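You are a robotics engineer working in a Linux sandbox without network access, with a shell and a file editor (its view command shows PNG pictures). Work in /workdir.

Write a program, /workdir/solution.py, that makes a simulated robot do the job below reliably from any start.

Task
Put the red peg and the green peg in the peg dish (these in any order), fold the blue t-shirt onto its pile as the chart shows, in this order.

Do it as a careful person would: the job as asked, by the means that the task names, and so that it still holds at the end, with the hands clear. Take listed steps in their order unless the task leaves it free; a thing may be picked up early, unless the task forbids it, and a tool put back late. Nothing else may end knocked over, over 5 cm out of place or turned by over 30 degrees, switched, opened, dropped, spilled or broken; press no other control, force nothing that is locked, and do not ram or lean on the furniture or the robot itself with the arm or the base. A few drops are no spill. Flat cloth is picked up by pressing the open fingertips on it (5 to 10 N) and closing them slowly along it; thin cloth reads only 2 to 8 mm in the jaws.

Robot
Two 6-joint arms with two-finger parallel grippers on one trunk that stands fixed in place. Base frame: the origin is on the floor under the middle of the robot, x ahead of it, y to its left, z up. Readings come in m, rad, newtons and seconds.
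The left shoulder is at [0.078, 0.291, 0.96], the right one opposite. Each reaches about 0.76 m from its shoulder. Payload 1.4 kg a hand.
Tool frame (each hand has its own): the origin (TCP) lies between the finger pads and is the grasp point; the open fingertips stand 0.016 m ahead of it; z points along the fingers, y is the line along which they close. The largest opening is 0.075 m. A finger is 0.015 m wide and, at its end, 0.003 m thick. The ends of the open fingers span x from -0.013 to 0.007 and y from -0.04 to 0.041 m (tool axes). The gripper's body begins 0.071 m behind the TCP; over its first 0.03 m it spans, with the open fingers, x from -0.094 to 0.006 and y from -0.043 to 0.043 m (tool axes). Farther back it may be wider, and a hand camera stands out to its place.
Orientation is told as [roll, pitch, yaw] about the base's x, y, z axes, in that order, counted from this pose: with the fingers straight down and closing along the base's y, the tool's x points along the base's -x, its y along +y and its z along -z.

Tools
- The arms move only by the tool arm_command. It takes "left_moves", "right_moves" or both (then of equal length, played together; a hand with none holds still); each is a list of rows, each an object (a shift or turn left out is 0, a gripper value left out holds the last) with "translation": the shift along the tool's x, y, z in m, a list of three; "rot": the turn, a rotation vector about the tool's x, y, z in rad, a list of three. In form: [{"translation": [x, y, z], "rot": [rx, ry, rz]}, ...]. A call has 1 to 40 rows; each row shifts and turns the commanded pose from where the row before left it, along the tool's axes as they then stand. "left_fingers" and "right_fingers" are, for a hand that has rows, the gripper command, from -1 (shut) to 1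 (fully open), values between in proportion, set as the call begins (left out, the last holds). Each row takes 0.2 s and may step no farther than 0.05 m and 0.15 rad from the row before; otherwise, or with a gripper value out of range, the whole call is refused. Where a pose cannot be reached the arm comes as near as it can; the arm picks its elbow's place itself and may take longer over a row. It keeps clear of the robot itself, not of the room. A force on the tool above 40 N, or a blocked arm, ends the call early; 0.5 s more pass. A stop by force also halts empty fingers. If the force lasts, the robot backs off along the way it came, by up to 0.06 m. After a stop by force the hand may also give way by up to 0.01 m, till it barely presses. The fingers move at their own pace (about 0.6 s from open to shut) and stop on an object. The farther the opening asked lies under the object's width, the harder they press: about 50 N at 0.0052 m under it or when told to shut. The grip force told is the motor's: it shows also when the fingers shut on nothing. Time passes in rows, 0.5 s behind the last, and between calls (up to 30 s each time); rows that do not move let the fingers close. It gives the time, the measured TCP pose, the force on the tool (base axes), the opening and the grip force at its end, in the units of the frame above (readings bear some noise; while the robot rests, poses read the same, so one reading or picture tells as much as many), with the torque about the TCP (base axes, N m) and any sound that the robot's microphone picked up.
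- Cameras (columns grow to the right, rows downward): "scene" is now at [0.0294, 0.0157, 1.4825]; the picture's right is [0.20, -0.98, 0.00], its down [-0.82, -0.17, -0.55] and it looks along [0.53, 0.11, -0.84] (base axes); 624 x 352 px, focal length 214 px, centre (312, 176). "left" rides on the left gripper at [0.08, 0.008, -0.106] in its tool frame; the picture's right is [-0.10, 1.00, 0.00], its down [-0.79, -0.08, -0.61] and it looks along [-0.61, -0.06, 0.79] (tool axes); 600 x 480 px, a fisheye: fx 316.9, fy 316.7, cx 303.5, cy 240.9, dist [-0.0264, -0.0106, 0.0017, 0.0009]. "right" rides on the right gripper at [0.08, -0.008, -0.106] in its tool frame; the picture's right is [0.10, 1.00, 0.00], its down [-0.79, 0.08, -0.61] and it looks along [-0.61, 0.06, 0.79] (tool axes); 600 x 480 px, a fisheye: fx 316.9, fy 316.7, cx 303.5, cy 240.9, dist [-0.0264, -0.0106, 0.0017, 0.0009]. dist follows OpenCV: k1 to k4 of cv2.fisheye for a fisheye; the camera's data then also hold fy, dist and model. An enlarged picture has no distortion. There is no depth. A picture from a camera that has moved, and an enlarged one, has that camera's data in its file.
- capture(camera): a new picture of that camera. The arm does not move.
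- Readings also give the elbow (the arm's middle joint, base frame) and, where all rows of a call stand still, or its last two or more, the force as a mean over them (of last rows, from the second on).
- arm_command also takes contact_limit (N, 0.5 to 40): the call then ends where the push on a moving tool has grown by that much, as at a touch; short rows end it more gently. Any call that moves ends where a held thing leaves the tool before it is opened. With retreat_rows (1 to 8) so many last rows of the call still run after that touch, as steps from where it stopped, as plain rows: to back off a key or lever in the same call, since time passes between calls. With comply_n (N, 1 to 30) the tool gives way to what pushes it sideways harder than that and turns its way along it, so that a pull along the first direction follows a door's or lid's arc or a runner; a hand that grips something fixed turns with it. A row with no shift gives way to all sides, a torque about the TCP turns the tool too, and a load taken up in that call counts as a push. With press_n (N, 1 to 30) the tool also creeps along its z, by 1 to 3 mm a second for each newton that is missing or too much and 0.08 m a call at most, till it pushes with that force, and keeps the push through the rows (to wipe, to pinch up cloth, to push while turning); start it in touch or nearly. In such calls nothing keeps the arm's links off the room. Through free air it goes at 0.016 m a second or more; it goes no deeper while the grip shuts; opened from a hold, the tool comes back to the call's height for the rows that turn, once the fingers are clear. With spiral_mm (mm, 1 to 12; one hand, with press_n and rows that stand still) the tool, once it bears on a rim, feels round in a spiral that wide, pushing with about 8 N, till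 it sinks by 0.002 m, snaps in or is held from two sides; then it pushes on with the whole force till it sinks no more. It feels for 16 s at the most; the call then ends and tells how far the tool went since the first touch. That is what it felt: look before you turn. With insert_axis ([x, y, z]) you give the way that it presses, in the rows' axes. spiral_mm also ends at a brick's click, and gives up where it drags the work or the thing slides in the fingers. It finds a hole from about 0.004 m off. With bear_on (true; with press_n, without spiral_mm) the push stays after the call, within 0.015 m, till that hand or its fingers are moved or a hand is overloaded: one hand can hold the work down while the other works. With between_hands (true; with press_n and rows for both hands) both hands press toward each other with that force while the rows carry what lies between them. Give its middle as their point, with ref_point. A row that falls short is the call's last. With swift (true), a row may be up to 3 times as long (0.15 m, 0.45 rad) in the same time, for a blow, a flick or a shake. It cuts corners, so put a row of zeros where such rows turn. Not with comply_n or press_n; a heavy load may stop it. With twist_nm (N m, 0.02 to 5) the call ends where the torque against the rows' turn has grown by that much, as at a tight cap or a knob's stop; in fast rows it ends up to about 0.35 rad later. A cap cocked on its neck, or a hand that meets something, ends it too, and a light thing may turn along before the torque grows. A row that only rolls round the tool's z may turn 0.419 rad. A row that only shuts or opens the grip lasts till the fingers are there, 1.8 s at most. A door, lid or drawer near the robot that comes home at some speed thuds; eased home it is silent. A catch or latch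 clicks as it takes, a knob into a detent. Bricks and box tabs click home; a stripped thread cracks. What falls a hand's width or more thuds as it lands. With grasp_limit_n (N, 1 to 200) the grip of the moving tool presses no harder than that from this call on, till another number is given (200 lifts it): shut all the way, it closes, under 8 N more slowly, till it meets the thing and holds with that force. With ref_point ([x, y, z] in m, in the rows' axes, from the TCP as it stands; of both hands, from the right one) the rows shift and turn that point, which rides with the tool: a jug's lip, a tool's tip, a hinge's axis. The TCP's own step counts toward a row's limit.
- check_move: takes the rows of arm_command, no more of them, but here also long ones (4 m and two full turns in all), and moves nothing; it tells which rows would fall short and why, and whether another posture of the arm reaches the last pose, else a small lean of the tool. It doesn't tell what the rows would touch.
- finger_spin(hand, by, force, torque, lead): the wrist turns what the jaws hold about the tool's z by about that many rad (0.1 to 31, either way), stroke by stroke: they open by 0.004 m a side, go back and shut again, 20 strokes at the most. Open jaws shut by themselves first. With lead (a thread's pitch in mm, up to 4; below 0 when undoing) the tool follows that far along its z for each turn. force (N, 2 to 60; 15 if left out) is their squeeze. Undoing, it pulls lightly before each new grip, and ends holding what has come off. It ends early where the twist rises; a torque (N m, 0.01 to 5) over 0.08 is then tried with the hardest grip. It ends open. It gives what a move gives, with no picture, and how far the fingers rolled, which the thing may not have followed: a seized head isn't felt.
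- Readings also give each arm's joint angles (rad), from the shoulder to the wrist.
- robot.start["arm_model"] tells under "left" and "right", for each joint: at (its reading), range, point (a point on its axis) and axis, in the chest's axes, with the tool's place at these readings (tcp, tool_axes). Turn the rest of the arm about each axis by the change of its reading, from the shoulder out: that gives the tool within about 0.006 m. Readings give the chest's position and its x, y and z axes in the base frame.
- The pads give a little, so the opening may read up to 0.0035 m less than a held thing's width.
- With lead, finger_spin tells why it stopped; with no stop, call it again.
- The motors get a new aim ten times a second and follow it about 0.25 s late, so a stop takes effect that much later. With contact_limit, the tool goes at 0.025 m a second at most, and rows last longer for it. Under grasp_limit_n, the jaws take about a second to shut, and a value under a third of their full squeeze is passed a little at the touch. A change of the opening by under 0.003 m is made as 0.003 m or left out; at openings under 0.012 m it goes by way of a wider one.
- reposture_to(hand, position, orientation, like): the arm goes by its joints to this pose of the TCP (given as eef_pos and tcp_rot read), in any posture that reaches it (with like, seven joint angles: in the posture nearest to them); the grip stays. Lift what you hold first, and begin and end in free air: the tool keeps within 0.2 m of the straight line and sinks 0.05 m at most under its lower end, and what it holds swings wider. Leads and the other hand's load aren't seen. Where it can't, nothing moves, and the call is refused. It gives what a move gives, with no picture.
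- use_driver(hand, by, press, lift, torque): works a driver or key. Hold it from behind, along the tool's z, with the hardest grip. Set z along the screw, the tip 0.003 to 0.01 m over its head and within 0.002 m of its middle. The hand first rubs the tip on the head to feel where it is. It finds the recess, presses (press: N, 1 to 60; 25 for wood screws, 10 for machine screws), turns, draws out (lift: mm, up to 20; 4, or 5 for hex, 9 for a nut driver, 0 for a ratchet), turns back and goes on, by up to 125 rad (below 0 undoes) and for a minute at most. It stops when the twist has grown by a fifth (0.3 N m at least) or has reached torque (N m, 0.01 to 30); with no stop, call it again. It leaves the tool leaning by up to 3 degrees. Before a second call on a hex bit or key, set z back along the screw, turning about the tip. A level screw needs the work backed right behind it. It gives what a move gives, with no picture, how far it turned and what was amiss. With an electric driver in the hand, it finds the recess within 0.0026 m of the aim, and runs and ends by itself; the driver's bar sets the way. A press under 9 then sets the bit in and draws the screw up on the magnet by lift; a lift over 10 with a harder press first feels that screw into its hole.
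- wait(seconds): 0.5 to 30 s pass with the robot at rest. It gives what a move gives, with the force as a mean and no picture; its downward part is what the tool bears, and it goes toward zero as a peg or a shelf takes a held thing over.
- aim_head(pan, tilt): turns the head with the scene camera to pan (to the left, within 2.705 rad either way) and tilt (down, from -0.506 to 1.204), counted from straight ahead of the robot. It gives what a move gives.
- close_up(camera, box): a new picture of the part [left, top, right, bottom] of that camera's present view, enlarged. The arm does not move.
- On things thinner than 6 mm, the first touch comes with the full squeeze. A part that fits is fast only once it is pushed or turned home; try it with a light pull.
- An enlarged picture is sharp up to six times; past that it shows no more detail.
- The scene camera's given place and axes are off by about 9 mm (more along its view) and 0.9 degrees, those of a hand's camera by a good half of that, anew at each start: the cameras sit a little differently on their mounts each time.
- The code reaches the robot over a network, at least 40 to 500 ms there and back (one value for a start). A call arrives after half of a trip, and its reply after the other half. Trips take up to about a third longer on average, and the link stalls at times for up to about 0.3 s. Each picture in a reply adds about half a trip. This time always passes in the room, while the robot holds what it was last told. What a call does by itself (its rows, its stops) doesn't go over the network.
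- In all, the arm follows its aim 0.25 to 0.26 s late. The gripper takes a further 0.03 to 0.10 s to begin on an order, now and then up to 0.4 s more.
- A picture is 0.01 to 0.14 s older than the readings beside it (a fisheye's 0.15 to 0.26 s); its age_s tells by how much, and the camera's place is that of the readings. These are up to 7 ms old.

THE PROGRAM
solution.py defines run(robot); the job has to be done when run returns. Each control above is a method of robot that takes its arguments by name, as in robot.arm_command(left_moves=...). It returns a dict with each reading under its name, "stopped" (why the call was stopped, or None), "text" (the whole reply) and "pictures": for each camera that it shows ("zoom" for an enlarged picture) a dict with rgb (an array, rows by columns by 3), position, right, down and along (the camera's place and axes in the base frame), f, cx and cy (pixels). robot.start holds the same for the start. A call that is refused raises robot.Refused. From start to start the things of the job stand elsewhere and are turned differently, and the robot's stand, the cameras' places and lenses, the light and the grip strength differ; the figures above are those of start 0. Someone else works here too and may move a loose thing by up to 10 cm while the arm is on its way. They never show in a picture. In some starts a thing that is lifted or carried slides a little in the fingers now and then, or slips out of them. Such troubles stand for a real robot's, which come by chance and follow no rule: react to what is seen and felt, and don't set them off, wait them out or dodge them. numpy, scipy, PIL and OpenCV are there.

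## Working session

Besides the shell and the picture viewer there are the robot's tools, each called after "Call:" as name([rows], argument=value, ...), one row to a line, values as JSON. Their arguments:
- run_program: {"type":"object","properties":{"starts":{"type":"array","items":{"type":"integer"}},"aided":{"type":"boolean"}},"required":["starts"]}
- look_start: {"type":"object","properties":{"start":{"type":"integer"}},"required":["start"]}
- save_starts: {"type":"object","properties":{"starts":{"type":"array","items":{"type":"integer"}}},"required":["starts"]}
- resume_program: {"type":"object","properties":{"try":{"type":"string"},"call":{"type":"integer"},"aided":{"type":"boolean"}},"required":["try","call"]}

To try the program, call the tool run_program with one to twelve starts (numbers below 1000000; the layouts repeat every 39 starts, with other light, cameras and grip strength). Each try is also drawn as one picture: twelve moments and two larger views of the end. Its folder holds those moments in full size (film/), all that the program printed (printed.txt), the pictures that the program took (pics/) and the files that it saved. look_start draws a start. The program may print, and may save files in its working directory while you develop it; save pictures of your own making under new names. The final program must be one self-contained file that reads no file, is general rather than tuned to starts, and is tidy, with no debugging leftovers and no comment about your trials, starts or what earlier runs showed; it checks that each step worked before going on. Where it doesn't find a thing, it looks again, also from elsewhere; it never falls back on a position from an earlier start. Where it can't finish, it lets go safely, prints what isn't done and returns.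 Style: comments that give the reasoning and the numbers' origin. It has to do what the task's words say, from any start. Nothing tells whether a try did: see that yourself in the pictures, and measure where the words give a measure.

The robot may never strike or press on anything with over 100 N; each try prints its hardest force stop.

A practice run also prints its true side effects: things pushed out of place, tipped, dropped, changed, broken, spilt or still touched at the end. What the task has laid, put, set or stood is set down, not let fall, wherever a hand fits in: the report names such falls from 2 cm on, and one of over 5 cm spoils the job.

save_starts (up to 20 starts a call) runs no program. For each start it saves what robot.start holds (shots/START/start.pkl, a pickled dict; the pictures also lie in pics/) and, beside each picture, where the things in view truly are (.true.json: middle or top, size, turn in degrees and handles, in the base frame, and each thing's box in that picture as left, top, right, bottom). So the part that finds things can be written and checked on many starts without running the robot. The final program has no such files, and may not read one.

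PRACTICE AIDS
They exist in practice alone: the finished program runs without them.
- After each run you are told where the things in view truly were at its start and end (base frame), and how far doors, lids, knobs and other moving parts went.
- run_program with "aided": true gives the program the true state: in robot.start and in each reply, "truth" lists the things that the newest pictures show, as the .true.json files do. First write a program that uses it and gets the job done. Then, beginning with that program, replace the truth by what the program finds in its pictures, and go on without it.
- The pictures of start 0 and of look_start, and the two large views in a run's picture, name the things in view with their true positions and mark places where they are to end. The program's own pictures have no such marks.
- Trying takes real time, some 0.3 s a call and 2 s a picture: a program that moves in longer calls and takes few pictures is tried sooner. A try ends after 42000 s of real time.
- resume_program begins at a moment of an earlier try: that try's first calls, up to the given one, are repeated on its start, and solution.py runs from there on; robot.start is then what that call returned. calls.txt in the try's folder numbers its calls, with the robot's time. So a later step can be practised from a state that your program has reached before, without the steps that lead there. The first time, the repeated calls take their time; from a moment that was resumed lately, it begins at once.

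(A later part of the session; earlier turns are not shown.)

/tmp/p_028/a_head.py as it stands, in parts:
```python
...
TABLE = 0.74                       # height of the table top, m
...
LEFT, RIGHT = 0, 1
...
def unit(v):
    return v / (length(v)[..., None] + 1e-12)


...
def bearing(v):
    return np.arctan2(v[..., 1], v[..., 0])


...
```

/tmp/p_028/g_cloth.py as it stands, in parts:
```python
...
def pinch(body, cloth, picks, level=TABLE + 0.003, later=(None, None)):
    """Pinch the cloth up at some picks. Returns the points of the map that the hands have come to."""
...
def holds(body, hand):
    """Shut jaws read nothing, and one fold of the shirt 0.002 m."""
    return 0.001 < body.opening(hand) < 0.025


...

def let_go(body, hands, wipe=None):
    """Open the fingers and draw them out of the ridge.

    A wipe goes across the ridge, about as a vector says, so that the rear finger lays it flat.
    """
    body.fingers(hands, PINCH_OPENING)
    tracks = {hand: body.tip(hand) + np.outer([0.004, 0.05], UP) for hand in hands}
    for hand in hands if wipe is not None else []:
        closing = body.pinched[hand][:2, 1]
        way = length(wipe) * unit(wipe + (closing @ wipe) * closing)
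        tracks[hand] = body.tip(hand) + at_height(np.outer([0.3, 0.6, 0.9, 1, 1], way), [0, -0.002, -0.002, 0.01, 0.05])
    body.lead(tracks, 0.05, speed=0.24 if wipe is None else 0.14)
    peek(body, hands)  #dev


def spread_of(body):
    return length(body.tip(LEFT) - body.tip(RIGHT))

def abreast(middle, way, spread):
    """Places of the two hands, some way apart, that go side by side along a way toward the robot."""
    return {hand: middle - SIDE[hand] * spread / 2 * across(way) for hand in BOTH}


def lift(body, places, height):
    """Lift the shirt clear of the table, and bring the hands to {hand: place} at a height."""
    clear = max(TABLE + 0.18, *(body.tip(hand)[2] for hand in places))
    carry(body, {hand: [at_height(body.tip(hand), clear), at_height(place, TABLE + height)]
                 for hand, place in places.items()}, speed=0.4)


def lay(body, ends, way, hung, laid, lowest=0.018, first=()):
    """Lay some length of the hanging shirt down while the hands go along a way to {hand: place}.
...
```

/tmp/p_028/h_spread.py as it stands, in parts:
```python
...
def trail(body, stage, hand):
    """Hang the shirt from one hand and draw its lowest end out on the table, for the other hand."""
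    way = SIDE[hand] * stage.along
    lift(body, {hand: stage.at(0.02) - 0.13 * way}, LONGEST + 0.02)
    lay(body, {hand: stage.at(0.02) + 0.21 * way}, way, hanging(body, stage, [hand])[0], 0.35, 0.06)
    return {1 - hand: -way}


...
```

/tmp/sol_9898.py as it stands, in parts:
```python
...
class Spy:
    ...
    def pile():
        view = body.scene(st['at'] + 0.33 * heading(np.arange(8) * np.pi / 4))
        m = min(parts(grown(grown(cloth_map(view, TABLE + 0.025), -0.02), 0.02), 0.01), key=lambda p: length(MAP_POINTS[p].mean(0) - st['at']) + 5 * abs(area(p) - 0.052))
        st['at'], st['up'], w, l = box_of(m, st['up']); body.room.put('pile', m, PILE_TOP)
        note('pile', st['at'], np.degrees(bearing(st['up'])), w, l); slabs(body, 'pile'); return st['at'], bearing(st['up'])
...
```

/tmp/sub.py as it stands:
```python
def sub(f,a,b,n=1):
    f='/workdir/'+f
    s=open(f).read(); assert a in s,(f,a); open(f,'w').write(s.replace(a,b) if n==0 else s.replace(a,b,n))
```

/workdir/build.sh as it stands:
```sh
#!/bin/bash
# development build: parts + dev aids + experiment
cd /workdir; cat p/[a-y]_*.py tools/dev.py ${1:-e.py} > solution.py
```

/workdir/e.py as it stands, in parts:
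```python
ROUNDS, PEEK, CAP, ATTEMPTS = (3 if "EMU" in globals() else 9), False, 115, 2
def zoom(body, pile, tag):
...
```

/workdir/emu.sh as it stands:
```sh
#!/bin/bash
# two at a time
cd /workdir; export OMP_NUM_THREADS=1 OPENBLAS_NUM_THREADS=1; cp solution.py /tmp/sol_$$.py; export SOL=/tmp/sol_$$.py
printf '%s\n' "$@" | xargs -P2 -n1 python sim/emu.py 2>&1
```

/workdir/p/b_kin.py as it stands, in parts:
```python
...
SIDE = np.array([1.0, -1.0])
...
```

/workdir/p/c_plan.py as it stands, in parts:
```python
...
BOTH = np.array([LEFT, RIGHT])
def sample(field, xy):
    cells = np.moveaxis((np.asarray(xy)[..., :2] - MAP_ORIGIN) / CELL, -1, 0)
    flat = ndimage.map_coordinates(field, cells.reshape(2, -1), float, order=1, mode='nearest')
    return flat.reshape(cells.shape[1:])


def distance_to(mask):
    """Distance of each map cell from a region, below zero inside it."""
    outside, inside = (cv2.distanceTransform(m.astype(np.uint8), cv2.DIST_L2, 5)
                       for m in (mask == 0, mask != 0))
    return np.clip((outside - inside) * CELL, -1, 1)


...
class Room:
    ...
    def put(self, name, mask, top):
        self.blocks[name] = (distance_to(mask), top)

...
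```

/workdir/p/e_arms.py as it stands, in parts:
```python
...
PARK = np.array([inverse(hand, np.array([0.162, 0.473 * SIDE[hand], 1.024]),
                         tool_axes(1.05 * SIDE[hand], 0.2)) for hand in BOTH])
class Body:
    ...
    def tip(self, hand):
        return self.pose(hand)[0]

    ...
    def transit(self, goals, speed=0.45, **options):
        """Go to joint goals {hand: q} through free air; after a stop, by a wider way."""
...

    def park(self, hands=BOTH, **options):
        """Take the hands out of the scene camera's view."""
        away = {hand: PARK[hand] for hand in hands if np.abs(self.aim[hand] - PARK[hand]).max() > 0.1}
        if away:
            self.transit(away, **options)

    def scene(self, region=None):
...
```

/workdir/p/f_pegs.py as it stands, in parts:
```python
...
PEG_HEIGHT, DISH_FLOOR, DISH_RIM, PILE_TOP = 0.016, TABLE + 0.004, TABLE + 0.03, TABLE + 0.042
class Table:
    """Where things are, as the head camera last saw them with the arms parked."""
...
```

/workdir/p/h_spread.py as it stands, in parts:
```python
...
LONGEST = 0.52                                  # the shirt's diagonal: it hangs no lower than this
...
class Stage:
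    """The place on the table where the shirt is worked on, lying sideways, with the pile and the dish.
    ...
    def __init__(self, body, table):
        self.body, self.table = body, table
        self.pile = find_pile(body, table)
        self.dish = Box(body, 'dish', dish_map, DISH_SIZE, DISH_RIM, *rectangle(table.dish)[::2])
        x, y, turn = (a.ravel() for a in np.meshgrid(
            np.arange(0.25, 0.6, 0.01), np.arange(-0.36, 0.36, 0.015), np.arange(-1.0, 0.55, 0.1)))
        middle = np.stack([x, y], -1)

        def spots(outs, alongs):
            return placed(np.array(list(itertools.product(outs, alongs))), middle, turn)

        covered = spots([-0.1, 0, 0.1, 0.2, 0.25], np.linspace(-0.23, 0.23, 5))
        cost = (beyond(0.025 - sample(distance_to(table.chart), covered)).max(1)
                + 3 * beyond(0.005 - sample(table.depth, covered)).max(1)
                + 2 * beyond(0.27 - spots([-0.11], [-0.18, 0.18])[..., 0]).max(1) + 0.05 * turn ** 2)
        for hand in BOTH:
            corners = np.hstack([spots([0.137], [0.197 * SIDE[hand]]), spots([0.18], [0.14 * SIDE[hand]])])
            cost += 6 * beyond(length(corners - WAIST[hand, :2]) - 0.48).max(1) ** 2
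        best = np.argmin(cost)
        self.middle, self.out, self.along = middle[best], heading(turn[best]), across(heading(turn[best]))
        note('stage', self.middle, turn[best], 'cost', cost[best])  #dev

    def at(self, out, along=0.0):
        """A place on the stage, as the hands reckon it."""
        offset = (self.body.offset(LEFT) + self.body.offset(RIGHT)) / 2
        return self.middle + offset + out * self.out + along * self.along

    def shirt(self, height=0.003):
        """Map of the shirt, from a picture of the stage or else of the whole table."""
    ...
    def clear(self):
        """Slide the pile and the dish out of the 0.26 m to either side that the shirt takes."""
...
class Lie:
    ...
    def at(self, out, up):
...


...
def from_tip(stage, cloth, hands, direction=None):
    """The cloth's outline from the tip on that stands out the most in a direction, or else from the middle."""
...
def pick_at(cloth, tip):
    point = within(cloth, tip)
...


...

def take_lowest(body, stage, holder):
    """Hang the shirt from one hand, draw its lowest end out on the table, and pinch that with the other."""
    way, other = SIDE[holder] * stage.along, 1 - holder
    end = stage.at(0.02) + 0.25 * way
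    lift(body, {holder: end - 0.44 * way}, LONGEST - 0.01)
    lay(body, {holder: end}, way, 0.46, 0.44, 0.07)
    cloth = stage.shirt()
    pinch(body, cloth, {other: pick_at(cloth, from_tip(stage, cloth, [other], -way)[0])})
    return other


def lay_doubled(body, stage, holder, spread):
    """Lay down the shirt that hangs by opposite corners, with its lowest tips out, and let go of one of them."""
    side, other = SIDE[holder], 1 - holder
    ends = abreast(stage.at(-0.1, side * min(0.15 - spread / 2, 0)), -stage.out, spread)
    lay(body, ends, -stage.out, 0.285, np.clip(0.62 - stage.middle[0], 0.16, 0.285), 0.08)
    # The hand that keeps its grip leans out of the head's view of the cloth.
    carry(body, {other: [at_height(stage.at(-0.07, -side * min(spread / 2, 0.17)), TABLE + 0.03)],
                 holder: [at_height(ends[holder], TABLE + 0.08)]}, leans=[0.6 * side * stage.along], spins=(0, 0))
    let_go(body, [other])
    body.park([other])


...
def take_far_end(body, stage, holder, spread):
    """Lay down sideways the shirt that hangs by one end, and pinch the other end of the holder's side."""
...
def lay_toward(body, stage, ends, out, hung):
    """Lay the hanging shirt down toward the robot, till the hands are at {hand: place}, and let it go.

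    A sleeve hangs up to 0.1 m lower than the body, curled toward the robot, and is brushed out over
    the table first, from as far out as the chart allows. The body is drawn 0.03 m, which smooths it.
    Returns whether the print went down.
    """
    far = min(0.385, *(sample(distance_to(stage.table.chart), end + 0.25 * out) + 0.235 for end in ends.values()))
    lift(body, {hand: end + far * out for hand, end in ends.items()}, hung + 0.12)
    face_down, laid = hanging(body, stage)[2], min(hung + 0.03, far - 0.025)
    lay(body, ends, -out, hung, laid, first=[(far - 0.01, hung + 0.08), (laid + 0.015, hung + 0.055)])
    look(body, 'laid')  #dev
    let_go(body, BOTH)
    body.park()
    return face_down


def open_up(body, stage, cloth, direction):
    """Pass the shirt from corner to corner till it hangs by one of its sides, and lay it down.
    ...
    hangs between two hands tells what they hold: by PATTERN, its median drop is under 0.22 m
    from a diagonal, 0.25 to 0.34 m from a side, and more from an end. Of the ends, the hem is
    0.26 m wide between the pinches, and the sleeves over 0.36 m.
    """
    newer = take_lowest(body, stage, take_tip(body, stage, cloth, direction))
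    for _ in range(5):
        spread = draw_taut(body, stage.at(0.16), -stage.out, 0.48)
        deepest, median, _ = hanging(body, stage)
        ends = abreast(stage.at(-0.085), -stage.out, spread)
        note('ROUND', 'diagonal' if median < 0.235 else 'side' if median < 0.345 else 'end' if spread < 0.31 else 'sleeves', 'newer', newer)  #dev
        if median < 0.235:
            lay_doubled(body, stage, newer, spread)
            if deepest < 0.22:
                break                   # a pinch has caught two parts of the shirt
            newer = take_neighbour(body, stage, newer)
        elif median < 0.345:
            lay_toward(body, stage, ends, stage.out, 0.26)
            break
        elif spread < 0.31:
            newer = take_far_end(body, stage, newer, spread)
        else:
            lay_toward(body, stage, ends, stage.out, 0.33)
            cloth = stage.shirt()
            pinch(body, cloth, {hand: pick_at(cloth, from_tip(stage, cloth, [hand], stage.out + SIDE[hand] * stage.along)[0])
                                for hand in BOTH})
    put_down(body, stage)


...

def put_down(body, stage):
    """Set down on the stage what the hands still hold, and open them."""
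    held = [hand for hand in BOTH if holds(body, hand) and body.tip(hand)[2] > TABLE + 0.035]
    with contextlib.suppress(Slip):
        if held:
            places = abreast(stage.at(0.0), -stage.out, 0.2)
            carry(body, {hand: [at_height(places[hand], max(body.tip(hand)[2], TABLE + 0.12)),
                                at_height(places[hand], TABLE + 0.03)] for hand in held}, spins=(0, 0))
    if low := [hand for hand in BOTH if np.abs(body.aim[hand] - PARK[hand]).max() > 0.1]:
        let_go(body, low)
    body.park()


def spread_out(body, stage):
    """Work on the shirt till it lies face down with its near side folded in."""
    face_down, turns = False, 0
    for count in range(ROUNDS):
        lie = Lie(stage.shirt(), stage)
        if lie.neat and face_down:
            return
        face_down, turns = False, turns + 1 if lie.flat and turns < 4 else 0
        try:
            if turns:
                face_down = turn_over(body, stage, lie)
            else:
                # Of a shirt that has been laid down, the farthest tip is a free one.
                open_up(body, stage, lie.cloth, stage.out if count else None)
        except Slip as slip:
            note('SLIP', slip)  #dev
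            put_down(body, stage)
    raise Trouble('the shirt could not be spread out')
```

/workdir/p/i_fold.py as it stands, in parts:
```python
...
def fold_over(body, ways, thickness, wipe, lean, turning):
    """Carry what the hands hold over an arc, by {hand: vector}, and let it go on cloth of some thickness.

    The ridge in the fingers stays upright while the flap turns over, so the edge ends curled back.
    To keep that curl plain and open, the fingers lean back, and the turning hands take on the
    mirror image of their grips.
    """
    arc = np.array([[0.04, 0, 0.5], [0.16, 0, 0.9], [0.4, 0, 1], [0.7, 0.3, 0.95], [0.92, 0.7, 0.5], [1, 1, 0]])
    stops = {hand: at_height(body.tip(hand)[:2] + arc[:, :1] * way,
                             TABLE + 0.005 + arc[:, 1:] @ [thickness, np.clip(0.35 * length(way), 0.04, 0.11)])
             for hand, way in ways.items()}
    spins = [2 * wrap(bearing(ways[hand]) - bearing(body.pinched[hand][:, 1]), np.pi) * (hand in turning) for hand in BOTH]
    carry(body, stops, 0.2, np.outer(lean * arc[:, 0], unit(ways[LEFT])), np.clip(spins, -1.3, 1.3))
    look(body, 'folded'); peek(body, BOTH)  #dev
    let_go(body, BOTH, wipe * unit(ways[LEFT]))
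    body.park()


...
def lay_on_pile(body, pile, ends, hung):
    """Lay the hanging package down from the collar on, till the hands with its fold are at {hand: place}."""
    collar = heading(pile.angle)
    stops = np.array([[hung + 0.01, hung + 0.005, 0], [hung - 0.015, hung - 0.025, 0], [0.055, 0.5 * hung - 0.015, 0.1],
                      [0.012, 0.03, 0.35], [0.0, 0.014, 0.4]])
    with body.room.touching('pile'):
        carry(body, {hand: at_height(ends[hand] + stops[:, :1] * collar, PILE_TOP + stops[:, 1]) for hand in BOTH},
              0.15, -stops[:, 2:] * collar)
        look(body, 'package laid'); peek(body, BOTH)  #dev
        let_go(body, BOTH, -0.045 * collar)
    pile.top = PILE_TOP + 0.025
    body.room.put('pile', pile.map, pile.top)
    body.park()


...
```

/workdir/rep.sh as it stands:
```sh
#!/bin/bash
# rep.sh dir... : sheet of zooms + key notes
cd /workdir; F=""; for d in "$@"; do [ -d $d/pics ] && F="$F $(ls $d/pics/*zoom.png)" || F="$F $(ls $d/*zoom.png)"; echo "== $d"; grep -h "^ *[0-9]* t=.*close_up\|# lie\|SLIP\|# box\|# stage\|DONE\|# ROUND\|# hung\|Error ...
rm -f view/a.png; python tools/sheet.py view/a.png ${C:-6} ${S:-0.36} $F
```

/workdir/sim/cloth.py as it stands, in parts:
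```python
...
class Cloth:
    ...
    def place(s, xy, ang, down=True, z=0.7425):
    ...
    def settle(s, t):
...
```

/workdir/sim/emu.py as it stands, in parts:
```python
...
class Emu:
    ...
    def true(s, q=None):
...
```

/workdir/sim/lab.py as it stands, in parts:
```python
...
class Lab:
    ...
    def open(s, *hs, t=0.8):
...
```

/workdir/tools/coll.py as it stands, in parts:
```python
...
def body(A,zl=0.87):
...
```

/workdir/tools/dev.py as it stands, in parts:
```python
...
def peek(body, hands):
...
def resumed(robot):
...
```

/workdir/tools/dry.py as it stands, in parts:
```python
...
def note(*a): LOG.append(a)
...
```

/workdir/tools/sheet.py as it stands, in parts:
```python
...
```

```bash
cd /workdir; PYTHONPATH=/tmp python - <<'EOF'
from sub import sub
sub('p/h_spread.py','''        note('stage', self.middle''','''        self.near = max(-0.1, 0.04 - sample(table.depth, self.middle))     # loose cloth slides off an edge
        note('stage', self.middle''')
sub('p/h_spread.py','''def take_lowest(body, stage, holder):
    """Hang the shirt from one hand, draw its lowest end out on the table, and pinch that with the other."""
    way, other = SIDE[holder] * stage.along, 1 - holder
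    end = stage.at(0.02) + 0.25 * way
    lift(body, {holder: end - 0.44 * way}, LONGEST - 0.01)
    lay(body, {holder: end}, way, 0.46, 0.44, 0.07)
    cloth = stage.shirt()
    pinch(body, cloth, {other: pick_at(cloth, from_tip(stage, cloth, [other], -way)[0])})
    return other
''','''def trail(body, stage, holder, lowest):
    """Hang the shirt from one hand, and draw it out across the table till the hand is at some height."""
    way = SIDE[holder] * stage.along
    end = stage.at(stage.near + 0.12) + 0.25 * way
    lift(body, {holder: end - 0.44 * way}, LONGEST - 0.01)
    lay(body, {holder: end}, way, 0.46, 0.44, lowest)


def take_lowest(body, stage, holder):
    """Pinch with the other hand the tip that hangs lowest from one."""
    trail(body, stage, holder, 0.07)
    other, cloth = 1 - holder, stage.shirt()
    pinch(body, cloth, {other: pick_at(cloth, from_tip(stage, cloth, [other], SIDE[other] * stage.along)[0])})
    return other
''')
sub('p/h_spread.py','''    ends = abreast(stage.at(-0.1, side * min(0.15 - spread / 2, 0)), -stage.out, spread)
    lay(body, ends, -stage.out, 0.285, np.clip(0.62 - stage.middle[0], 0.16, 0.285), 0.08)
''','''    ends = abreast(stage.at(stage.near, side * min(0.15 - spread / 2, 0)), -stage.out, spread)
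    lay(body, ends, -stage.out, 0.285, np.clip(0.53 - ends[holder][0], 0.18, 0.285), 0.08)
''')
sub('p/h_spread.py',"stage.at(-0.07, -side * min(spread / 2, 0.17))","stage.at(stage.near + 0.03, -side * min(spread / 2, 0.17))")
sub('p/h_spread.py','''    far = min(0.385, *(sample(distance_to(stage.table.chart), end + 0.25 * out) + 0.235 for end in ends.values()))
''','''    far = min(min((stage.at(0.305) - end) @ out, sample(distance_to(stage.table.chart), end + 0.25 * out) + 0.235)
              for end in ends.values())
''')
sub('p/h_spread.py','''        ends = abreast(stage.at(-0.085), -stage.out, spread)
''','''        ends = abreast(stage.at(max(stage.near, -0.085)), -stage.out, spread)
''')
sub('p/h_spread.py','''        if median < 0.235:
            lay_doubled(body, stage, newer, spread)
            if deepest < 0.22:
                break                   # a pinch has caught two parts of the shirt
            newer''','''        if deepest < 0.22:
            break                       # a pinch has caught two parts of the shirt
        if median < 0.235:
            lay_doubled(body, stage, newer, spread)
            newer''')
s=open('/workdir/p/h_spread.py').read()
a,b=s.index('def put_down('),s.index('def spread_out(')
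s=s[:a]+'''def put_down(body, stage):
    """Lay on the stage what the hands still hold up, and park them open."""
    held = [hand for hand in BOTH if holds(body, hand) and body.tip(hand)[2] > TABLE + 0.035]
    withdraw(body, [hand for hand in BOTH if hand not in held])
    with contextlib.suppress(Slip):
        if len(held) == 2:
            lay_toward(body, stage, abreast(stage.at(0.0), -stage.out, min(spread_of(body), 0.4)), stage.out, 0.26)
        elif held:
            trail(body, stage, held[0], 0.02)
    withdraw(body, BOTH)


'''+s[b:]
s=s.replace('''    let_go(body, [other])
    body.park([other])
''','''    withdraw(body, [other])
''').replace('''    let_go(body, BOTH)
    body.park()
''','''    withdraw(body, BOTH)
''')
s=s.replace('''    face_down, turns = False, 0
    for count in range(ROUNDS):
''','''    face_down, turns = False, 0
    # Of a shirt that has been laid down the farthest tip is a free one; after a miss another is taken.
    directions = itertools.chain([None], itertools.cycle(stage.out + np.outer([0, 1, 0, -1], stage.along)))
    for _ in range(ROUNDS):
''').replace('''                # Of a shirt that has been laid down, the farthest tip is a free one.
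                open_up(body, stage, lie.cloth, stage.out if count else None)''','''                open_up(body, stage, lie.cloth, next(directions))''')
open('/workdir/p/h_spread.py','w').write(s)
sub('p/g_cloth.py','''def let_go(body, hands, wipe=None):
    """Open the fingers and draw them out of the ridge.

    A wipe goes across the ridge, about as a vector says, so that the rear finger lays it flat.
    """
    body.fingers''','''def withdraw(body, hands, wipe=None):
    """Open the fingers, draw them out of the ridge, and park the hands.

    A wipe goes across the ridge, about as a vector says, so that the rear finger lays it flat.
    """
    hands = [hand for hand in hands if not body.parked(hand)]
    if not hands:
        return
    body.fingers''')
sub('p/g_cloth.py','''    peek(body, hands)  #dev


def spread_of''','''    peek(body, hands)  #dev
    body.park(hands)


def spread_of''')
sub('p/e_arms.py','''    def park(self, hands=BOTH, **options):
        """Take the hands out of the scene camera's view."""
        away = {hand: PARK[hand] for hand in hands if np.abs(self.aim[hand] - PARK[hand]).max() > 0.1}
        if away:
            self.transit(away, **options)
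''','''    def parked(self, hand):
        return np.abs(self.aim[hand] - PARK[hand]).max() < 0.1

    def park(self, hands=BOTH):
        """Take the hands out of the scene camera's view."""
        if away := {hand: PARK[hand] for hand in hands if not self.parked(hand)}:
            self.transit(away)
''')
sub('p/i_fold.py','''    let_go(body, BOTH, wipe * unit(ways[LEFT]))
    body.park()
''','''    withdraw(body, BOTH, wipe * unit(ways[LEFT]))
''')
sub('p/i_fold.py','''        let_go(body, BOTH, -0.045 * collar)
    pile.top = PILE_TOP + 0.025
    body.room.put('pile', pile.map, pile.top)
    body.park()
''','''        withdraw(body, BOTH, -0.045 * collar)
    pile.top = PILE_TOP + 0.025
    body.room.put('pile', pile.map, pile.top)
''')
EOF
grep -n "let_go" p/*.py e.py; ./build.sh; sed -i 's/(3 if "EMU" in globals() else 9)/(4 if "EMU" in globals() else 9)/' e.py; ./build.sh; time TB=400 EMU="dict(kc=30,Lb=.009,yld=4)" ./emu.sh 24 13 5 9| cut -c1-300; C=8 S=0.27 W=3000 ./rep.sh /tmp/emu/24 /tmp/emu/13 /tmp/emu/5 /tmp/emu/9 | sed 's/push [^|]*|//g'
```

```text
Not done: the shirt onto its pile, since the shirt could not be spread out.
13 t=213 awake 97 calls 170 real 86 [(16.7, 'peg let go -0 mm up'), (54.7, 'peg let go 2 mm up')] pegs [22, 20] m_command right_moves=5 swift=True
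      r p=[ 0.165 -0.473  1.04 ] F=[-1.3, -1.6, -1.0] w=0.075
   # lag mm [ 6. -4. -0.] mrad [ -8. -12.   8.  18.   5. -13.]
168 t=None cpu 0.0 real 0 close_up camera=scene box=[287, 139, 436, 274]
   # pile [ 0.429 -0.172] -0.8642 misfit 0.0106
   # ALL DONE ['the shirt onto its pile']
   # TRUE [('folded', [0.434, -0.18], -91), ('peg di', [0.367, 0.487], 115)]

Not done: the shirt onto its pile, since the shirt could not be spread out.
24 t=275 awake 143 calls 192 real 126 [(16.6, 'peg let go -1 mm up'), (36.5, 'peg let go 1 mm up')] pegs [23, 17] arm_command right_moves=6 swift=True
      r p=[ 0.164 -0.471  1.04 ] F=[0.7, -0.3, 3.3] w=0.075
   # lag mm [ 4. -1. -0.] mrad [ -7. -15.  10.   0.   5. -12.]
190 t=None cpu 0.0 real 0 close_up camera=scene box=[305, 122, 430, 228]
   # pile [ 0.545 -0.233] -11.0575 misfit 0.0091
   # ALL DONE ['the shirt onto its pile']
   # TRUE [('folded', [0.52, -0.216], -101), ('peg di', [0.53, 0.53], -90)]

Not done: the shirt onto its pile, since the shirt could not be spread out.
5 t=217 awake 122 calls 171 real 94 [(14.9, 'peg let go -1 mm up'), (32.2, 'peg let go -0 mm up')] pegs [27, 20]  arm_command right_moves=5 swift=True
      r p=[ 0.162 -0.47   1.034] F=[1.0, 0.6, -1.2] w=0.075
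   # lag mm [ 2.  1. -9.] mrad [ -7. -14. -25.  17.   8.   8.]
169 t=None cpu 0.0 real 0 close_up camera=scene box=[331, 132, 470, 255]
   # pile [ 0.462 -0.352] 18.7925 misfit 0.0087
   # ALL DONE ['the shirt onto its pile']
   # TRUE [('folded', [0.464, -0.345], -72), ('peg di', [0.48, 0.43], -90)]

Not done: the shirt onto its pile, since the shirt could not be spread out.
9 t=264 awake 160 calls 206 real 124 [(15.4, 'peg let go 0 mm up'), (179.9, 'pinch missed')] pegs [26, 17] _command right_moves=5 swift=True
      r p=[ 0.164 -0.47   1.038] F=[-0.2, 2.3, -3.8] w=0.075
   # lag mm [ 5. -2. -3.] mrad [ -8. -12.  -2.  16.   6. -10.]
204 t=None cpu 0.0 real 0 close_up camera=scene box=[324, 124, 481, 262]
   # pile [ 0.506 -0.326] -30.9162 misfit 0.0089
   # ALL DONE ['the shirt onto its pile']
   # TRUE [('folded', [0.476, -0.307], -122), ('peg di', [0.379, 0.348], 86)]

== /tmp/emu/24
 34| 35| 36|stage [0.41 0.  ] -0.0 cost 0.065|drag goal [ 0.554 -0.408] -17.3248 cost 0.1628 -> 0.034| 43|drag goal [ 0.558 -0.398] -13.0276 cost 0.0429 -> 0.0337| 44|lie: misfit 0.0159 area 0.0343 flat False hem 0 turn 19.767 straight 0.052 folds [-0.077  0.001] neat False| 52|hung 0.174 median 0.046 low quarter 0.0 sun 0 spread 0.3837| 63|ROUND diagonal newer 1|hung 0.166 median 0.05 low quarter 0.0 sun 0 spread 0.3757| 66| 68| 72|lie: misfit 0.0127 area 0.0617 flat False hem 0 turn 23.4053 straight 0.074 folds [0.194 0.077] neat False| 79|hung 0.234 median 0.142 low quarter 0.106 sun 0 spread 0.3059| 88|ROUND diagonal newer 0| 94|ROUND neighbour bare 0.0 tip [0.54  0.014]|hung 0.338 median 0.198 low quarter 0.0 sun 0 spread 0.3032|103|ROUND diagonal newer 1|109|ROUND neighbour bare 0.15 tip [ 0.406 -0.154]|SLIP the cloth is out of reach|115|lie: misfit 0.0146 area 0.0492 flat False hem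 0 turn -41.3103 straight 0.094 folds [0.006 0.006] neat False|122|hung 0.246 median 0.082 low quarter 0.0 sun 0 spread 0.3684|132|ROUND diagonal newer 0|138|ROUND neighbour bare 0.125 tip [0.382 0.146]|SLIP the cloth is out of reach|144|lie: misfit 0.0121 area 0.0528 flat False hem 0 turn 7.3625 straight 0.04 folds [0.142 0.032] neat False|151|hung 0.202 median 0.06 low quarter 0.0 sun 76 spread 0.3804|162|ROUND diagonal newer 1|hung 0.186 median 0.06 low quarter 0.0 sun 69 spread 0.374|165|167|    raise Trouble('the shirt could not be spread out')|Trouble: the shirt could not be spread out|174|178|182|186|190|ALL DONE ['the shirt onto its pile']|

== /tmp/emu/13
 51| 52| 53|stage [0.38 0.  ] -0.0 cost 0.0243|drag goal [ 0.43  -0.382] 0.5682 cost 0.1924 -> 0.04| 59|drag goal [ 0.434 -0.372] -0.148 cost 0.0444 -> 0.0393| 60|lie: misfit 0.0159 area 0.0338 flat False hem 0 turn -23.4913 straight 0.046 folds [0.023 0.052] neat False| 68|hung 0.19 median 0.114 low quarter 0.062 sun 0 spread 0.348| 78|ROUND diagonal newer 1|hung 0.186 median 0.118 low quarter 0.062 sun 0 spread 0.3398| 81| 83| 87|lie: misfit 0.0131 area 0.0546 flat False hem 1 turn -2.7215 straight 0.178 folds [-0.043 -0.011] neat False| 94|hung 0.206 median 0.172 low quarter 0.138 sun 0 spread 0.3276|103|ROUND diagonal newer 1|hung 0.194 median 0.166 low quarter 0.134 sun 0 spread 0.3251|106|108|112|lie: misfit 0.0095 area 0.0688 flat False hem 0 turn -34.1483 straight 0.088 folds [ 0.097 -0.027] neat False|121|hung 0.15 median 0.114 low quarter 0.07 sun 41 spread 0.3512|129|ROUND diagonal newer 1|hung 0.154 median 0.112 low quarter 0.07 sun 51 spread 0.3483|132|134|138|lie: misfit 0.0123 area 0.0485 flat False hem 0 turn -2.7502 straight 0.25 folds [-0.035 -0.017] neat False|146|hung 0.182 median 0.092 low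 quarter 0.046 sun 0 spread 0.3849|156|ROUND diagonal newer 0|hung 0.17 median 0.092 low quarter 0.042 sun 0 spread 0.3831|159|161|    raise Trouble('the shirt could not be spread out')|Trouble: the shirt could not be spread out|168|ALL DONE ['the shirt onto its pile']|

== /tmp/emu/5
 31| 32| 33|stage [0.38 0.  ] -0.0 cost 0.0243|drag goal [ 0.471 -0.405] 19.7466 cost 0.0586 -> 0.012| 39|drag goal [ 0.475 -0.406] 19.0304 cost 0.0165 -> 0.0125| 40|lie: misfit 0.0156 area 0.0333 flat False hem 0 turn 30.7965 straight 0.038 folds [-0.105  0.005] neat False| 48|hung 0.154 median 0.07 low quarter 0.034 sun 0 spread 0.3587| 58|ROUND diagonal newer 1|hung 0.15 median 0.08 low quarter 0.0 sun 0 spread 0.3498| 61| 63| 67|lie: misfit 0.0115 area 0.0622 flat False hem 0 turn 15.7563 straight 0.156 folds [0.015 0.036] neat False| 74|hung 0.258 median 0.162 low quarter 0.054 sun 71 spread 0.4217| 83|ROUND diagonal newer 0| 89|ROUND neighbour bare 0.0 tip [ 0.456 -0.082]|hung 0.43 median 0.244 low quarter 0.194 sun 0 spread 0.2874| 98|ROUND side newer 1|hung 0.402 median 0.274 low quarter 0.222 sun 0 spread 0.2703|101|103|107|lie: misfit 0.0133 area 0.0743 flat False hem 1 turn 48.4149 straight 0.06 folds [ 0.084 -0.048] neat False|114|hung 0.162 median 0.094 low quarter 0.042 sun 0 spread 0.3779|126|ROUND diagonal newer 1|hung 0.162 median 0.09 low quarter 0.0 sun 0 spread 0.3693|129|131|135|lie: misfit 0.0139 area 0.0551 flat False hem 0 turn 26.1269 straight 0.144 folds [-0.077  0.057] neat False|142|hung 0.162 median 0.078 low quarter 0.05 sun 0 spread 0.3552|153|ROUND diagonal newer 1|hung 0.154 median 0.082 low quarter 0.05 sun 0 spread 0.3455|156|158|    raise Trouble('the shirt could not be spread out')|Trouble: the shirt could not be spread out|165|169|ALL DONE ['the shirt onto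 its pile']|

== /tmp/emu/9
 34| 35| 36|stage [0.38 0.  ] -0.0 cost 0.0243|drag goal [ 0.486 -0.409] -26.3581 cost 0.1017 -> 0.0217| 42|drag goal [ 0.486 -0.413] -26.3581 cost 0.0235 -> 0.0208| 43|lie: misfit 0.0162 area 0.0335 flat False hem 1 turn 10.3992 straight 0.098 folds [ 0.042 -0.007] neat False| 52|hung 0.242 median 0.11 low quarter 0.0 sun 0 spread 0.3593| 61|ROUND diagonal newer 1| 67|ROUND neighbour bare 0.0 tip [0.444 0.062]|hung 0.254 median 0.194 low quarter 0.11 sun 0 spread 0.3549| 77|ROUND diagonal newer 0| 83|ROUND neighbour bare 0.0 tip [ 0.492 -0.13 ]|hung 0.346 median 0.146 low quarter 0.03 sun 76 spread 0.416| 92|ROUND diagonal newer 1| 98|ROUND neighbour bare 0.2 tip [ 0.37  -0.122]|hung 0.358 median 0.322 low quarter 0.206 sun 0 spread 0.1561|106|ROUND side newer 0|hung 0.366 median 0.338 low quarter 0.23 sun 0 spread 0.1366|109|111|115|lie: misfit 0.014 area 0.0761 flat False hem 0 turn 26.4134 straight 0.044 folds [ 0.103 -0.018] neat False|122|hung 0.19 median 0.09 low quarter 0.074 sun 0 spread 0.356|133|ROUND diagonal newer 0|hung 0.19 median 0.094 low quarter 0.062 sun 0 spread 0.3458|136|138|142|lie: misfit 0.0134 area 0.0653 flat False hem 1 turn -5.7296 straight 0.236 folds [-0.037  0.083] neat False|149|hung 0.198 median 0.084 low quarter 0.0 sun 23 spread 0.4087|158|ROUND diagonal newer 1|hung 0.194 median 0.082 low quarter 0.0 sun 31 spread 0.3961|161|163|167|lie: misfit 0.0128 area 0.0576 flat False hem 0 turn -7.6776 straight 0.226 folds [ 0.012 -0.048] neat False|174|hung 0.162 median 0.106 low quarter 0.046 sun 3 spread 0.3464|184|ROUND diagonal newer 0|hung 0.15 median 0.102 low quarter 0.0 sun 2 spread 0.3379|187|189|    raise Trouble('the shirt could not be spread out')|Trouble: the shirt could not be spread out|196|200|204|ALL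 DONE ['the shirt onto its pile']|

real	4m11.697s
user	7m4.717s
sys	0m2.468s
```

```bash
cd /workdir; sed -i 's/if deepest < 0.22:/if deepest < 0.21:/' p/h_spread.py; cp e.py /tmp/e_keep.py; cat >> e.py <<'EOF'
def main(robot):
    for k, p in enumerate(EMU.pegs): p[0][:2] = np.array(EMU.L['dish'][:2]) + [0, 0.04 * k - 0.02]
    body = resumed(robot); table = Table(body); stage = Stage(body, table)
    stage.clear(); EMU.cl.place(stage.at(0.1), bearing(stage.out), False); EMU.cl.settle(0.2)
    def both(body, stage, _):
        cloth = stage.shirt(); C = np.array(true(body)['own_corners'])[:2, :2]; C = C[np.argsort(-C[:, 1])]
        pinch(body, cloth, {h: pick_at(cloth, C[h]) for h in BOTH}); return START % 2
    globals().update(take_tip=lambda *a: 0, take_lowest=both, ROUNDS=1)
    open_up(body, stage, None, None); globals().update(ROUNDS=3); spread_out(body, stage)
EOF
./build.sh; cp /tmp/e_keep.py e.py; time TB=400 EMU="dict(kc=30,Lb=.009,yld=4)" ./emu.sh 24 19| cut -c1-300; C=7 S=0.3 W=3000 ./rep.sh /tmp/emu/24 /tmp/emu/19 | sed 's/push [^|]*|//g'; ./build.sh
```

```text
24 t=100 awake 48 calls 97 real 35 [] pegs [20, 20] obot))
         ~~~~^^^^^^^^^^^^
  File "solution.py", line 1894, in main
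    open_up(body, stage, None, None); globals().update(ROUNDS=3); spread_out(body, stage)
                                                                  ~~~~~~~~~~^^^^^^^^^^^^^
  File "solution.py", line 1631, in spread_out
    raise Trouble('the shirt could not be spread out')
Trouble: the shirt could not be spread out


19 t=164 awake 124 calls 129 real 95 [(81.7, 'arms meet'), (85.5, 'overstretched'), (146.1, 'pinch missed')] pegs [20, 20] obot))
         ~~~~^^^^^^^^^^^^
  File "solution.py", line 1894, in main
    open_up(body, stage, None, None); globals().update(ROUNDS=3); spread_out(body, stage)
                                                                  ~~~~~~~~~~^^^^^^^^^^^^^
  File "solution.py", line 1631, in spread_out
    raise Trouble('the shirt could not be spread out')
Trouble: the shirt could not be spread out


== /tmp/emu/24
  6|  7|  8|stage [0.4 0. ] -0.0 cost 0.0583|drag goal [ 0.554 -0.408] -17.4613 cost 0.1626 -> 0.034| 14|drag goal [ 0.55  -0.397] -13.1641 cost 0.0426 -> 0.0333| 15|hung 0.378 median 0.334 low quarter 0.31 sun 0 spread 0.2635| 26|ROUND side newer 0|hung 0.378 median 0.35 low quarter 0.318 sun 0 spread 0.2469| 29| 31| 35|lie: misfit 0.0117 area 0.1243 flat False hem 0 turn 5.1566 straight 0.278 folds [0.237 0.27 ] neat False| 36|hung 0.366 median 0.314 low quarter 0.298 sun 0 spread 0.2534| 46|ROUND side newer 0|hung 0.338 median 0.314 low quarter 0.298 sun 0 spread 0.2349| 49| 51| 55|lie: misfit 0.014 area 0.1333 flat False hem 0 turn -7.3052 straight 0.274 folds [0.245 0.208] neat False| 56|hung 0.354 median 0.31 low quarter 0.286 sun 0 spread 0.2697| 66|ROUND side newer 0|hung 0.334 median 0.314 low quarter 0.298 sun 0 spread 0.2534| 69| 71| 75|lie: misfit 0.013 area 0.1288 flat False hem 0 turn 5.8442 straight 0.224 folds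 [0.233 0.302] neat False| 76|hung 0.342 median 0.288 low quarter 0.266 sun 0 spread 0.2487| 87|ROUND side newer 0|hung 0.342 median 0.306 low quarter 0.282 sun 0 spread 0.2336| 90| 92|    raise Trouble('the shirt could not be spread out')|Trouble: the shirt could not be spread out|

== /tmp/emu/19
  6|  7|  8|stage [0.38 0.  ] -0.0 cost 0.0243|  9|hung 0.39 median 0.346 low quarter 0.318 sun 0 spread 0.2571| 18|ROUND end newer 1| 23|hung 0.306 median 0.254 low quarter 0.194 sun 53 spread 0.3845| 32|ROUND side newer 0|hung 0.322 median 0.276 low quarter 0.234 sun 36 spread 0.368| 35| 37| 41|lie: misfit 0.0035 area 0.1007 flat True hem 1 turn 6.9901 straight 0.326 folds [0.114 0.038] neat False|hung 0.318 median 0.218 low quarter 0.214 sun 0 spread 0.3655| 49| 51| 55|lie: misfit 0.0034 area 0.0878 flat True hem 1 turn -12.8916 straight 0.414 folds [0.027 0.071] neat False|hung 0.334 median 0.16 low quarter 0.066 sun 43 spread 0.3729| 63| 65| 69|lie: misfit 0.0101 area 0.0639 flat False hem 1 turn -21.9729 straight 0.37 folds [-0.058  0.039] neat False| 70|hung 0.446 median 0.384 low quarter 0.306 sun 120 spread 0.0335| 79|ROUND end newer 1| 84|hung 0.234 median 0.122 low quarter 0.046 sun 0 spread 0.3604| 94|ROUND diagonal newer 0|100|ROUND neighbour bare 0.0 tip [ 0.512 -0.03 ]|hung 0.33 median 0.142 low quarter 0.102 sun 37 spread 0.3311|109|ROUND diagonal newer 1|115|ROUND neighbour bare 0.0 tip [ 0.49 -0.06]|SLIP the cloth is not in the fingers|    raise Trouble('the shirt could not be spread out')|Trouble: the shirt could not be spread out|

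real	1m35.700s
user	2m9.528s
sys	0m0.865s
```

View /workdir/view/a.png

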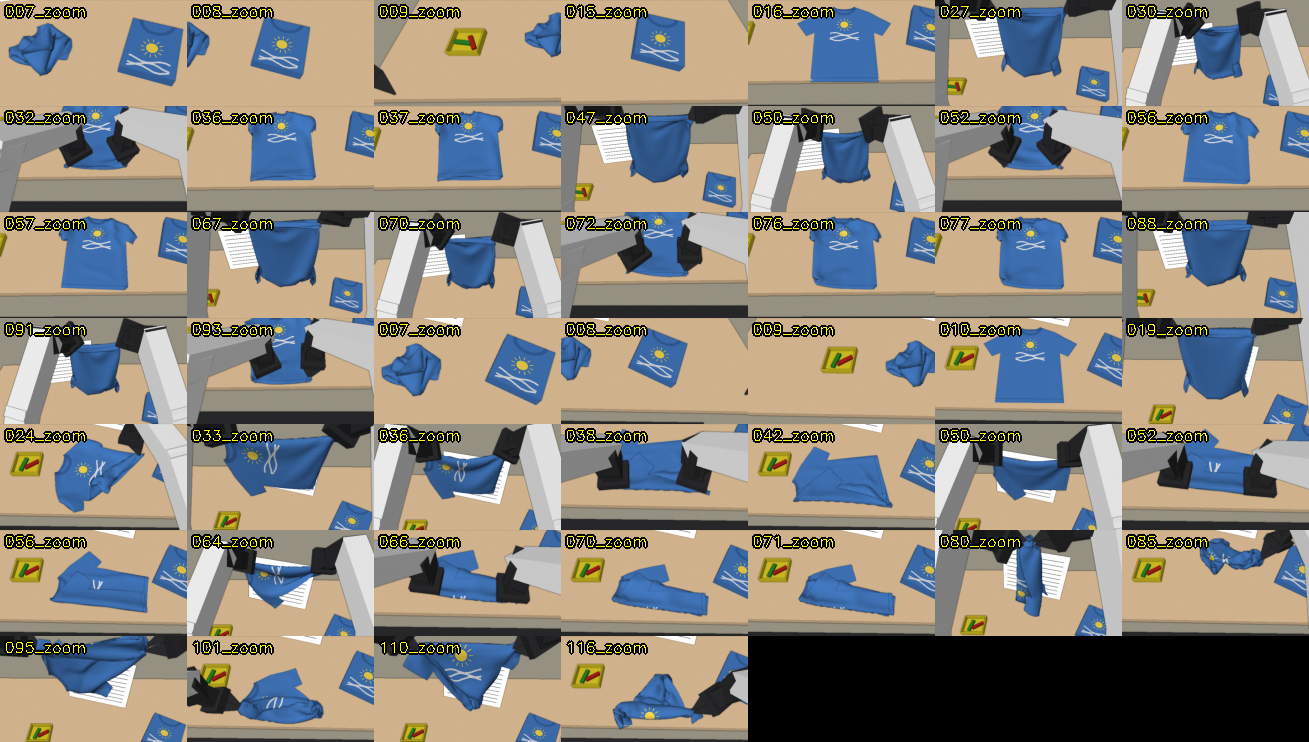

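```bash
cd /workdir; PYTHONPATH=/tmp python - <<'EOF'
from sub import sub
sub('p/h_spread.py','''        elif median < 0.345:
            lay_toward(body, stage, ends, stage.out, 0.26)
            break
        elif spread < 0.31:
            newer = take_far_end(body, stage, newer, spread)
''','''        elif median > 0.3 and spread < 0.31:
            newer = take_far_end(body, stage, newer, spread)
        elif median < 0.345:
            lay_toward(body, stage, ends, stage.out, 0.26)
            break
''')
sub('p/h_spread.py',"'side' if median < 0.345 else 'end' if spread < 0.31 else 'sleeves'","'end' if median > 0.3 and spread < 0.31 else 'side' if median < 0.345 else 'sleeves'")
EOF
./build.sh; FLAT=1 TB=300 EMU="dict(kc=30,Lb=.009,yld=4)" ./emu.sh 19 12 | cut -c1-400; W=3000 ./rep.sh /tmp/emu/19 /tmp/emu/12 | sed 's/push [^|]*|//g'
```

```text
19 t=155 awake 40 calls 128 real 49 [] pegs [20, 20] 
12 t=246 awake 188 calls 188 real 193 [(228.7, 'pinch missed')] pegs [20, 20] age); note('ALL DONE')
    ~~~~~~~~~~^^^^^^^^^^^^^
  File "solution.py", line 1780, in fold_shirt
    spread_out(body, stage)
    ~~~~~~~~~~^^^^^^^^^^^^^
  File "solution.py", line 1631, in spread_out
    raise Trouble('the shirt could not be spread out')
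Trouble: the shirt could not be spread out


== /tmp/emu/19
  6|  7|  8|stage [0.38 0.  ] -0.0 cost 0.0243|  9|lie: misfit 0.0034 area 0.1311 flat True hem 1 turn -1.2032 straight 0.272 folds [0.146 0.152] neat False|hung 0.31 median 0.202 low quarter 0.186 sun 34 spread 0.367| 17| 19| 23|lie: misfit 0.0035 area 0.0866 flat True hem 1 turn -12.4045 straight 0.328 folds [0.03  0.063] neat True| 24|lie: misfit 0.0035 area 0.0866 flat True hem 1 turn -12.4045 straight 0.33 folds [0.03  0.062] neat True| 33| 41|box [ 0.416 -0.054] 92.4924 size 0.1925 0.4132 fill 0.9891 widths [0.175 0.191 0.195 0.193 0.203]| 51| 59|box [0.41  0.041] 93.0653 size 0.2097 0.2236 fill 0.9614 widths [0.207 0.206 0.21  0.206 0.176]| 60|drag goal [ 0.406 -0.204] -7.6305 cost 0.189 -> 0.02| 66|drag goal [ 0.4   -0.225] 3.8287 cost 0.0637 -> 0.0139| 72|drag goal [ 0.406 -0.22 ] 3.8287 cost 0.0288 -> 0.014| 84| 88| 96|100|104|105|126|ALL DONE|

== /tmp/emu/12
  6|  7|  8|stage [ 0.38  -0.015] -0.0 cost 0.0477|drag goal [ 0.409 -0.399] 6.8125 cost 0.2614 -> 0.0534| 14|drag goal [ 0.406 -0.397] 1.7992 cost 0.056 -> 0.0536| 15|lie: misfit 0.003 area 0.1346 flat True hem 1 turn -0.3724 straight 0.244 folds [0.146 0.155] neat False|hung 0.33 median 0.214 low quarter 0.186 sun 42 spread 0.3588| 24| 26| 30|lie: misfit 0.003 area 0.084 flat False hem 1 turn -10.2273 straight 0.338 folds [0.029 0.05 ] neat False| 38|hung 0.166 median 0.118 low quarter 0.094 sun 0 spread 0.3644| 46|ROUND diagonal newer 0|hung 0.17 median 0.126 low quarter 0.094 sun 0 spread 0.359| 49| 51| 55|lie: misfit 0.0085 area 0.0456 flat False hem 1 turn -6.1879 straight 0.306 folds [-0.081 -0.005] neat False| 62|hung 0.35 median 0.25 low quarter 0.082 sun 0 spread 0.3668| 70|ROUND side newer 1|hung 0.362 median 0.284 low quarter 0.09 sun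 0 spread 0.3526| 73| 75| 79|lie: misfit 0.0106 area 0.088 flat False hem 1 turn -52.8554 straight 0.0 folds [-0.039 -0.039] neat False| 86|hung 0.234 median 0.158 low quarter 0.15 sun 65 spread 0.3507| 94|ROUND diagonal newer 1|100|ROUND neighbour bare 0.2 tip [0.472 0.034]|hung 0.346 median 0.248 low quarter 0.034 sun 0 spread 0.3856|110|ROUND side newer 0|hung 0.374 median 0.286 low quarter 0.074 sun 0 spread 0.3713|113|115|119|lie: misfit 0.0119 area 0.0551 flat False hem 0 turn -42.714 straight 0.042 folds [ 0.106 -0.076] neat False|126|hung 0.254 median 0.114 low quarter 0.106 sun 58 spread 0.3728|136|ROUND diagonal newer 1|142|ROUND neighbour bare 0.25 tip [0.464 0.026]|hung 0.354 median 0.172 low quarter 0.054 sun 0 spread 0.3711|152|ROUND diagonal newer 0|158|ROUND neighbour bare 0.0 tip [0.398 0.014]|hung 0.466 median 0.204 low quarter 0.07 sun 86 spread 0.3056|168|ROUND diagonal newer 1|174|ROUND neighbour bare 0.0 tip [ 0.476 -0.054]|SLIP the cloth is not in the fingers|    raise Trouble('the shirt could not be spread out')|Trouble: the shirt could not be spread out|
```

```bash
cd /workdir; ls runs | tail -12; d=$(ls -d runs/027*); W=2500 C=4 S=0.54 ./rep.sh $d; grep -n "TRUE" $d/log.txt | cut -c1-330 | head -12
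```

```text
026_start19
026_start20
026_start21
027_start19
028_start10
028_start13
028_start2
028_start24
028_start30
028_start5
028_start8
028_start9
== runs/027_start19
  5|  6|  7|stage [0.38 0.  ] -0.0 cost 0.0243|  8|lie: misfit 0.0043 area 0.1127 flat True hem 0 turn -6.5031 straight 0.38 folds [0.113 0.096] neat True|hung 0.37 median 0.254 low quarter 0.25 sun 40 spread 0.3653| 16| 18| 22|lie: misfit 0.0044 area 0.1133 flat True hem 0 turn 0.5443 straight 0.38 folds [0.114 0.098] neat True| 23|lie: misfit 0.0044 area 0.1134 flat True hem 0 turn 0.5443 straight 0.38 folds [0.114 0.098] neat True| 32| 40|box [0.396 0.017] -88.8827 size 0.1902 0.4236 fill 0.9958 widths [0.191 0.195 0.189 0.185 0.183]| 49| 57|box [ 0.408 -0.083] -83.7261 size 0.2053 0.2043 fill 0.9956 widths [0.203 0.202 0.209 0.21  0.198]| 58|drag goal [ 0.402 -0.326] -7.8781 cost 0.1813 -> 0.0854| 66|drag goal [ 0.399 -0.313] -2.8648 cost 0.0916 -> 0.0693| 74|drag goal [ 0.398 -0.314] -0.7162 cost 0.0822 -> 0.069|SLIP the cloth is not in the fingers| 91|box [ 0.408 -0.081] -86.0179 size 0.2049 0.208 fill 0.9947 widths [0.202 0.204 0.208 0.208 0.201]| 92|drag goal [ 0.398 -0.314] -0.7162 cost 0.082 -> 0.0679|SLIP the cloth is not in the fingers|      !! stopped (left hand): the arm was blocked (hand on the other arm); the commanded pose is now the measured one|      !! stopped in row 2 (left hand): the arm was blocked (arm near the other arm); the commanded pose is now the measured one|      !! stopped in row 3 (left hand): the arm was blocked (arm near the other arm); the commanded pose is now the measured one|    raise Trouble('the shirt is not folded')|<run_path>.Trouble: the shirt is not folded|

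14:   # TRUE seen {'own_corners': [[0.491, 0.173, 0.742], [0.277, 0.215, 0.749], [0.31, -0.132, 0.745], [0.551, -0.153, 0.744]], 'neck': [0.301, -0.215, 0.742], 'lies_open': 0.74, 'top_z': 0.769, 'size': None, 'centre': [0.348, -0.023, 0.745], 'yaw': None} tips [0.163 0.474 1.024] [ 0.162 -0.474  1.022]
46:   # TRUE hung {'own_corners': [[0.675, 0.246, 1.082], [0.648, 0.24, 0.865], [0.647, -0.099, 0.792], [0.723, -0.076, 0.99]], 'neck': [0.709, -0.159, 1.035], 'lies_open': 0.15, 'top_z': 1.125, 'size': None, 'centre': [0.67, 0.022, 0.994], 'yaw': None} tips [0.663 0.235 1.114] [ 0.685 -0.13   1.111]
53:   # TRUE laid {'own_corners': [[0.318, 0.223, 0.748], [0.519, 0.232, 0.742], [0.616, -0.099, 0.743], [0.443, -0.107, 0.753]], 'neck': [0.382, -0.194, 0.742], 'lies_open': 0.73, 'top_z': 0.78, 'size': None, 'centre': [0.407, 0.002, 0.746], 'yaw': None} tips [0.289 0.206 0.763] [ 0.308 -0.16   0.764]
69:   # TRUE seen {'own_corners': [[0.321, 0.223, 0.747], [0.519, 0.232, 0.742], [0.616, -0.099, 0.743], [0.443, -0.107, 0.753]], 'neck': [0.384, -0.195, 0.742], 'lies_open': 0.75, 'top_z': 0.772, 'size': None, 'centre': [0.407, 0.002, 0.745], 'yaw': None} tips [0.163 0.473 1.028] [ 0.16  -0.469  1.031]
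72:   # TRUE seen {'own_corners': [[0.321, 0.223, 0.747], [0.519, 0.232, 0.742], [0.616, -0.099, 0.743], [0.443, -0.107, 0.753]], 'neck': [0.384, -0.195, 0.742], 'lies_open': 0.75, 'top_z': 0.772, 'size': None, 'centre': [0.407, 0.002, 0.745], 'yaw': None} tips [0.163 0.473 1.028] [ 0.16  -0.469  1.031]
104:   # TRUE folded {'own_corners': [[0.334, 0.228, 0.747], [0.449, 0.233, 0.768], [0.419, -0.08, 0.768], [0.449, -0.104, 0.752]], 'neck': [0.389, -0.191, 0.742], 'lies_open': 0.54, 'top_z': 0.791, 'size': None, 'centre': [0.391, 0.005, 0.749], 'yaw': None} tips [0.454 0.209 0.763] [ 0.408 -0.093  0.763]
124:   # TRUE seen {'own_corners': [[0.335, 0.228, 0.747], [0.432, 0.231, 0.75], [0.374, -0.083, 0.772], [0.449, -0.104, 0.75]], 'neck': [0.389, -0.191, 0.742], 'lies_open': 0.54, 'top_z': 0.779, 'size': None, 'centre': [0.39, 0.005, 0.748], 'yaw': None} tips [0.165 0.471 1.027] [ 0.162 -0.469  1.028]
156:   # TRUE folded {'own_corners': [[0.343, -0.107, 0.782], [0.456, -0.133, 0.783], [0.374, -0.087, 0.762], [0.454, -0.098, 0.745]], 'neck': [0.394, -0.183, 0.742], 'lies_open': 0.27, 'top_z': 0.798, 'size': None, 'centre': [0.394, -0.07, 0.753], 'yaw': None} tips [ 0.476 -0.129  0.773] [ 0.321 -0.12   0.777]
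176:   # TRUE seen {'own_corners': [[0.364, -0.18, 0.753], [0.478, -0.166, 0.756], [0.379, -0.091, 0.759], [0.454, -0.098, 0.746]], 'neck': [0.394, -0.185, 0.742], 'lies_open': 0.29, 'top_z': 0.78, 'size': None, 'centre': [0.398, -0.074, 0.752], 'yaw': None} tips [0.166 0.472 1.025] [ 0.161 -0.472  1.028]
299:   # TRUE seen {'own_corners': [[0.36, -0.177, 0.752], [0.477, -0.167, 0.756], [0.379, -0.089, 0.76], [0.454, -0.098, 0.746]], 'neck': [0.392, -0.183, 0.742], 'lies_open': 0.29, 'top_z': 0.776, 'size': None, 'centre': [0.399, -0.072, 0.752], 'yaw': None} tips [0.163 0.474 1.03 ] [ 0.166 -0.473  1.032]
```

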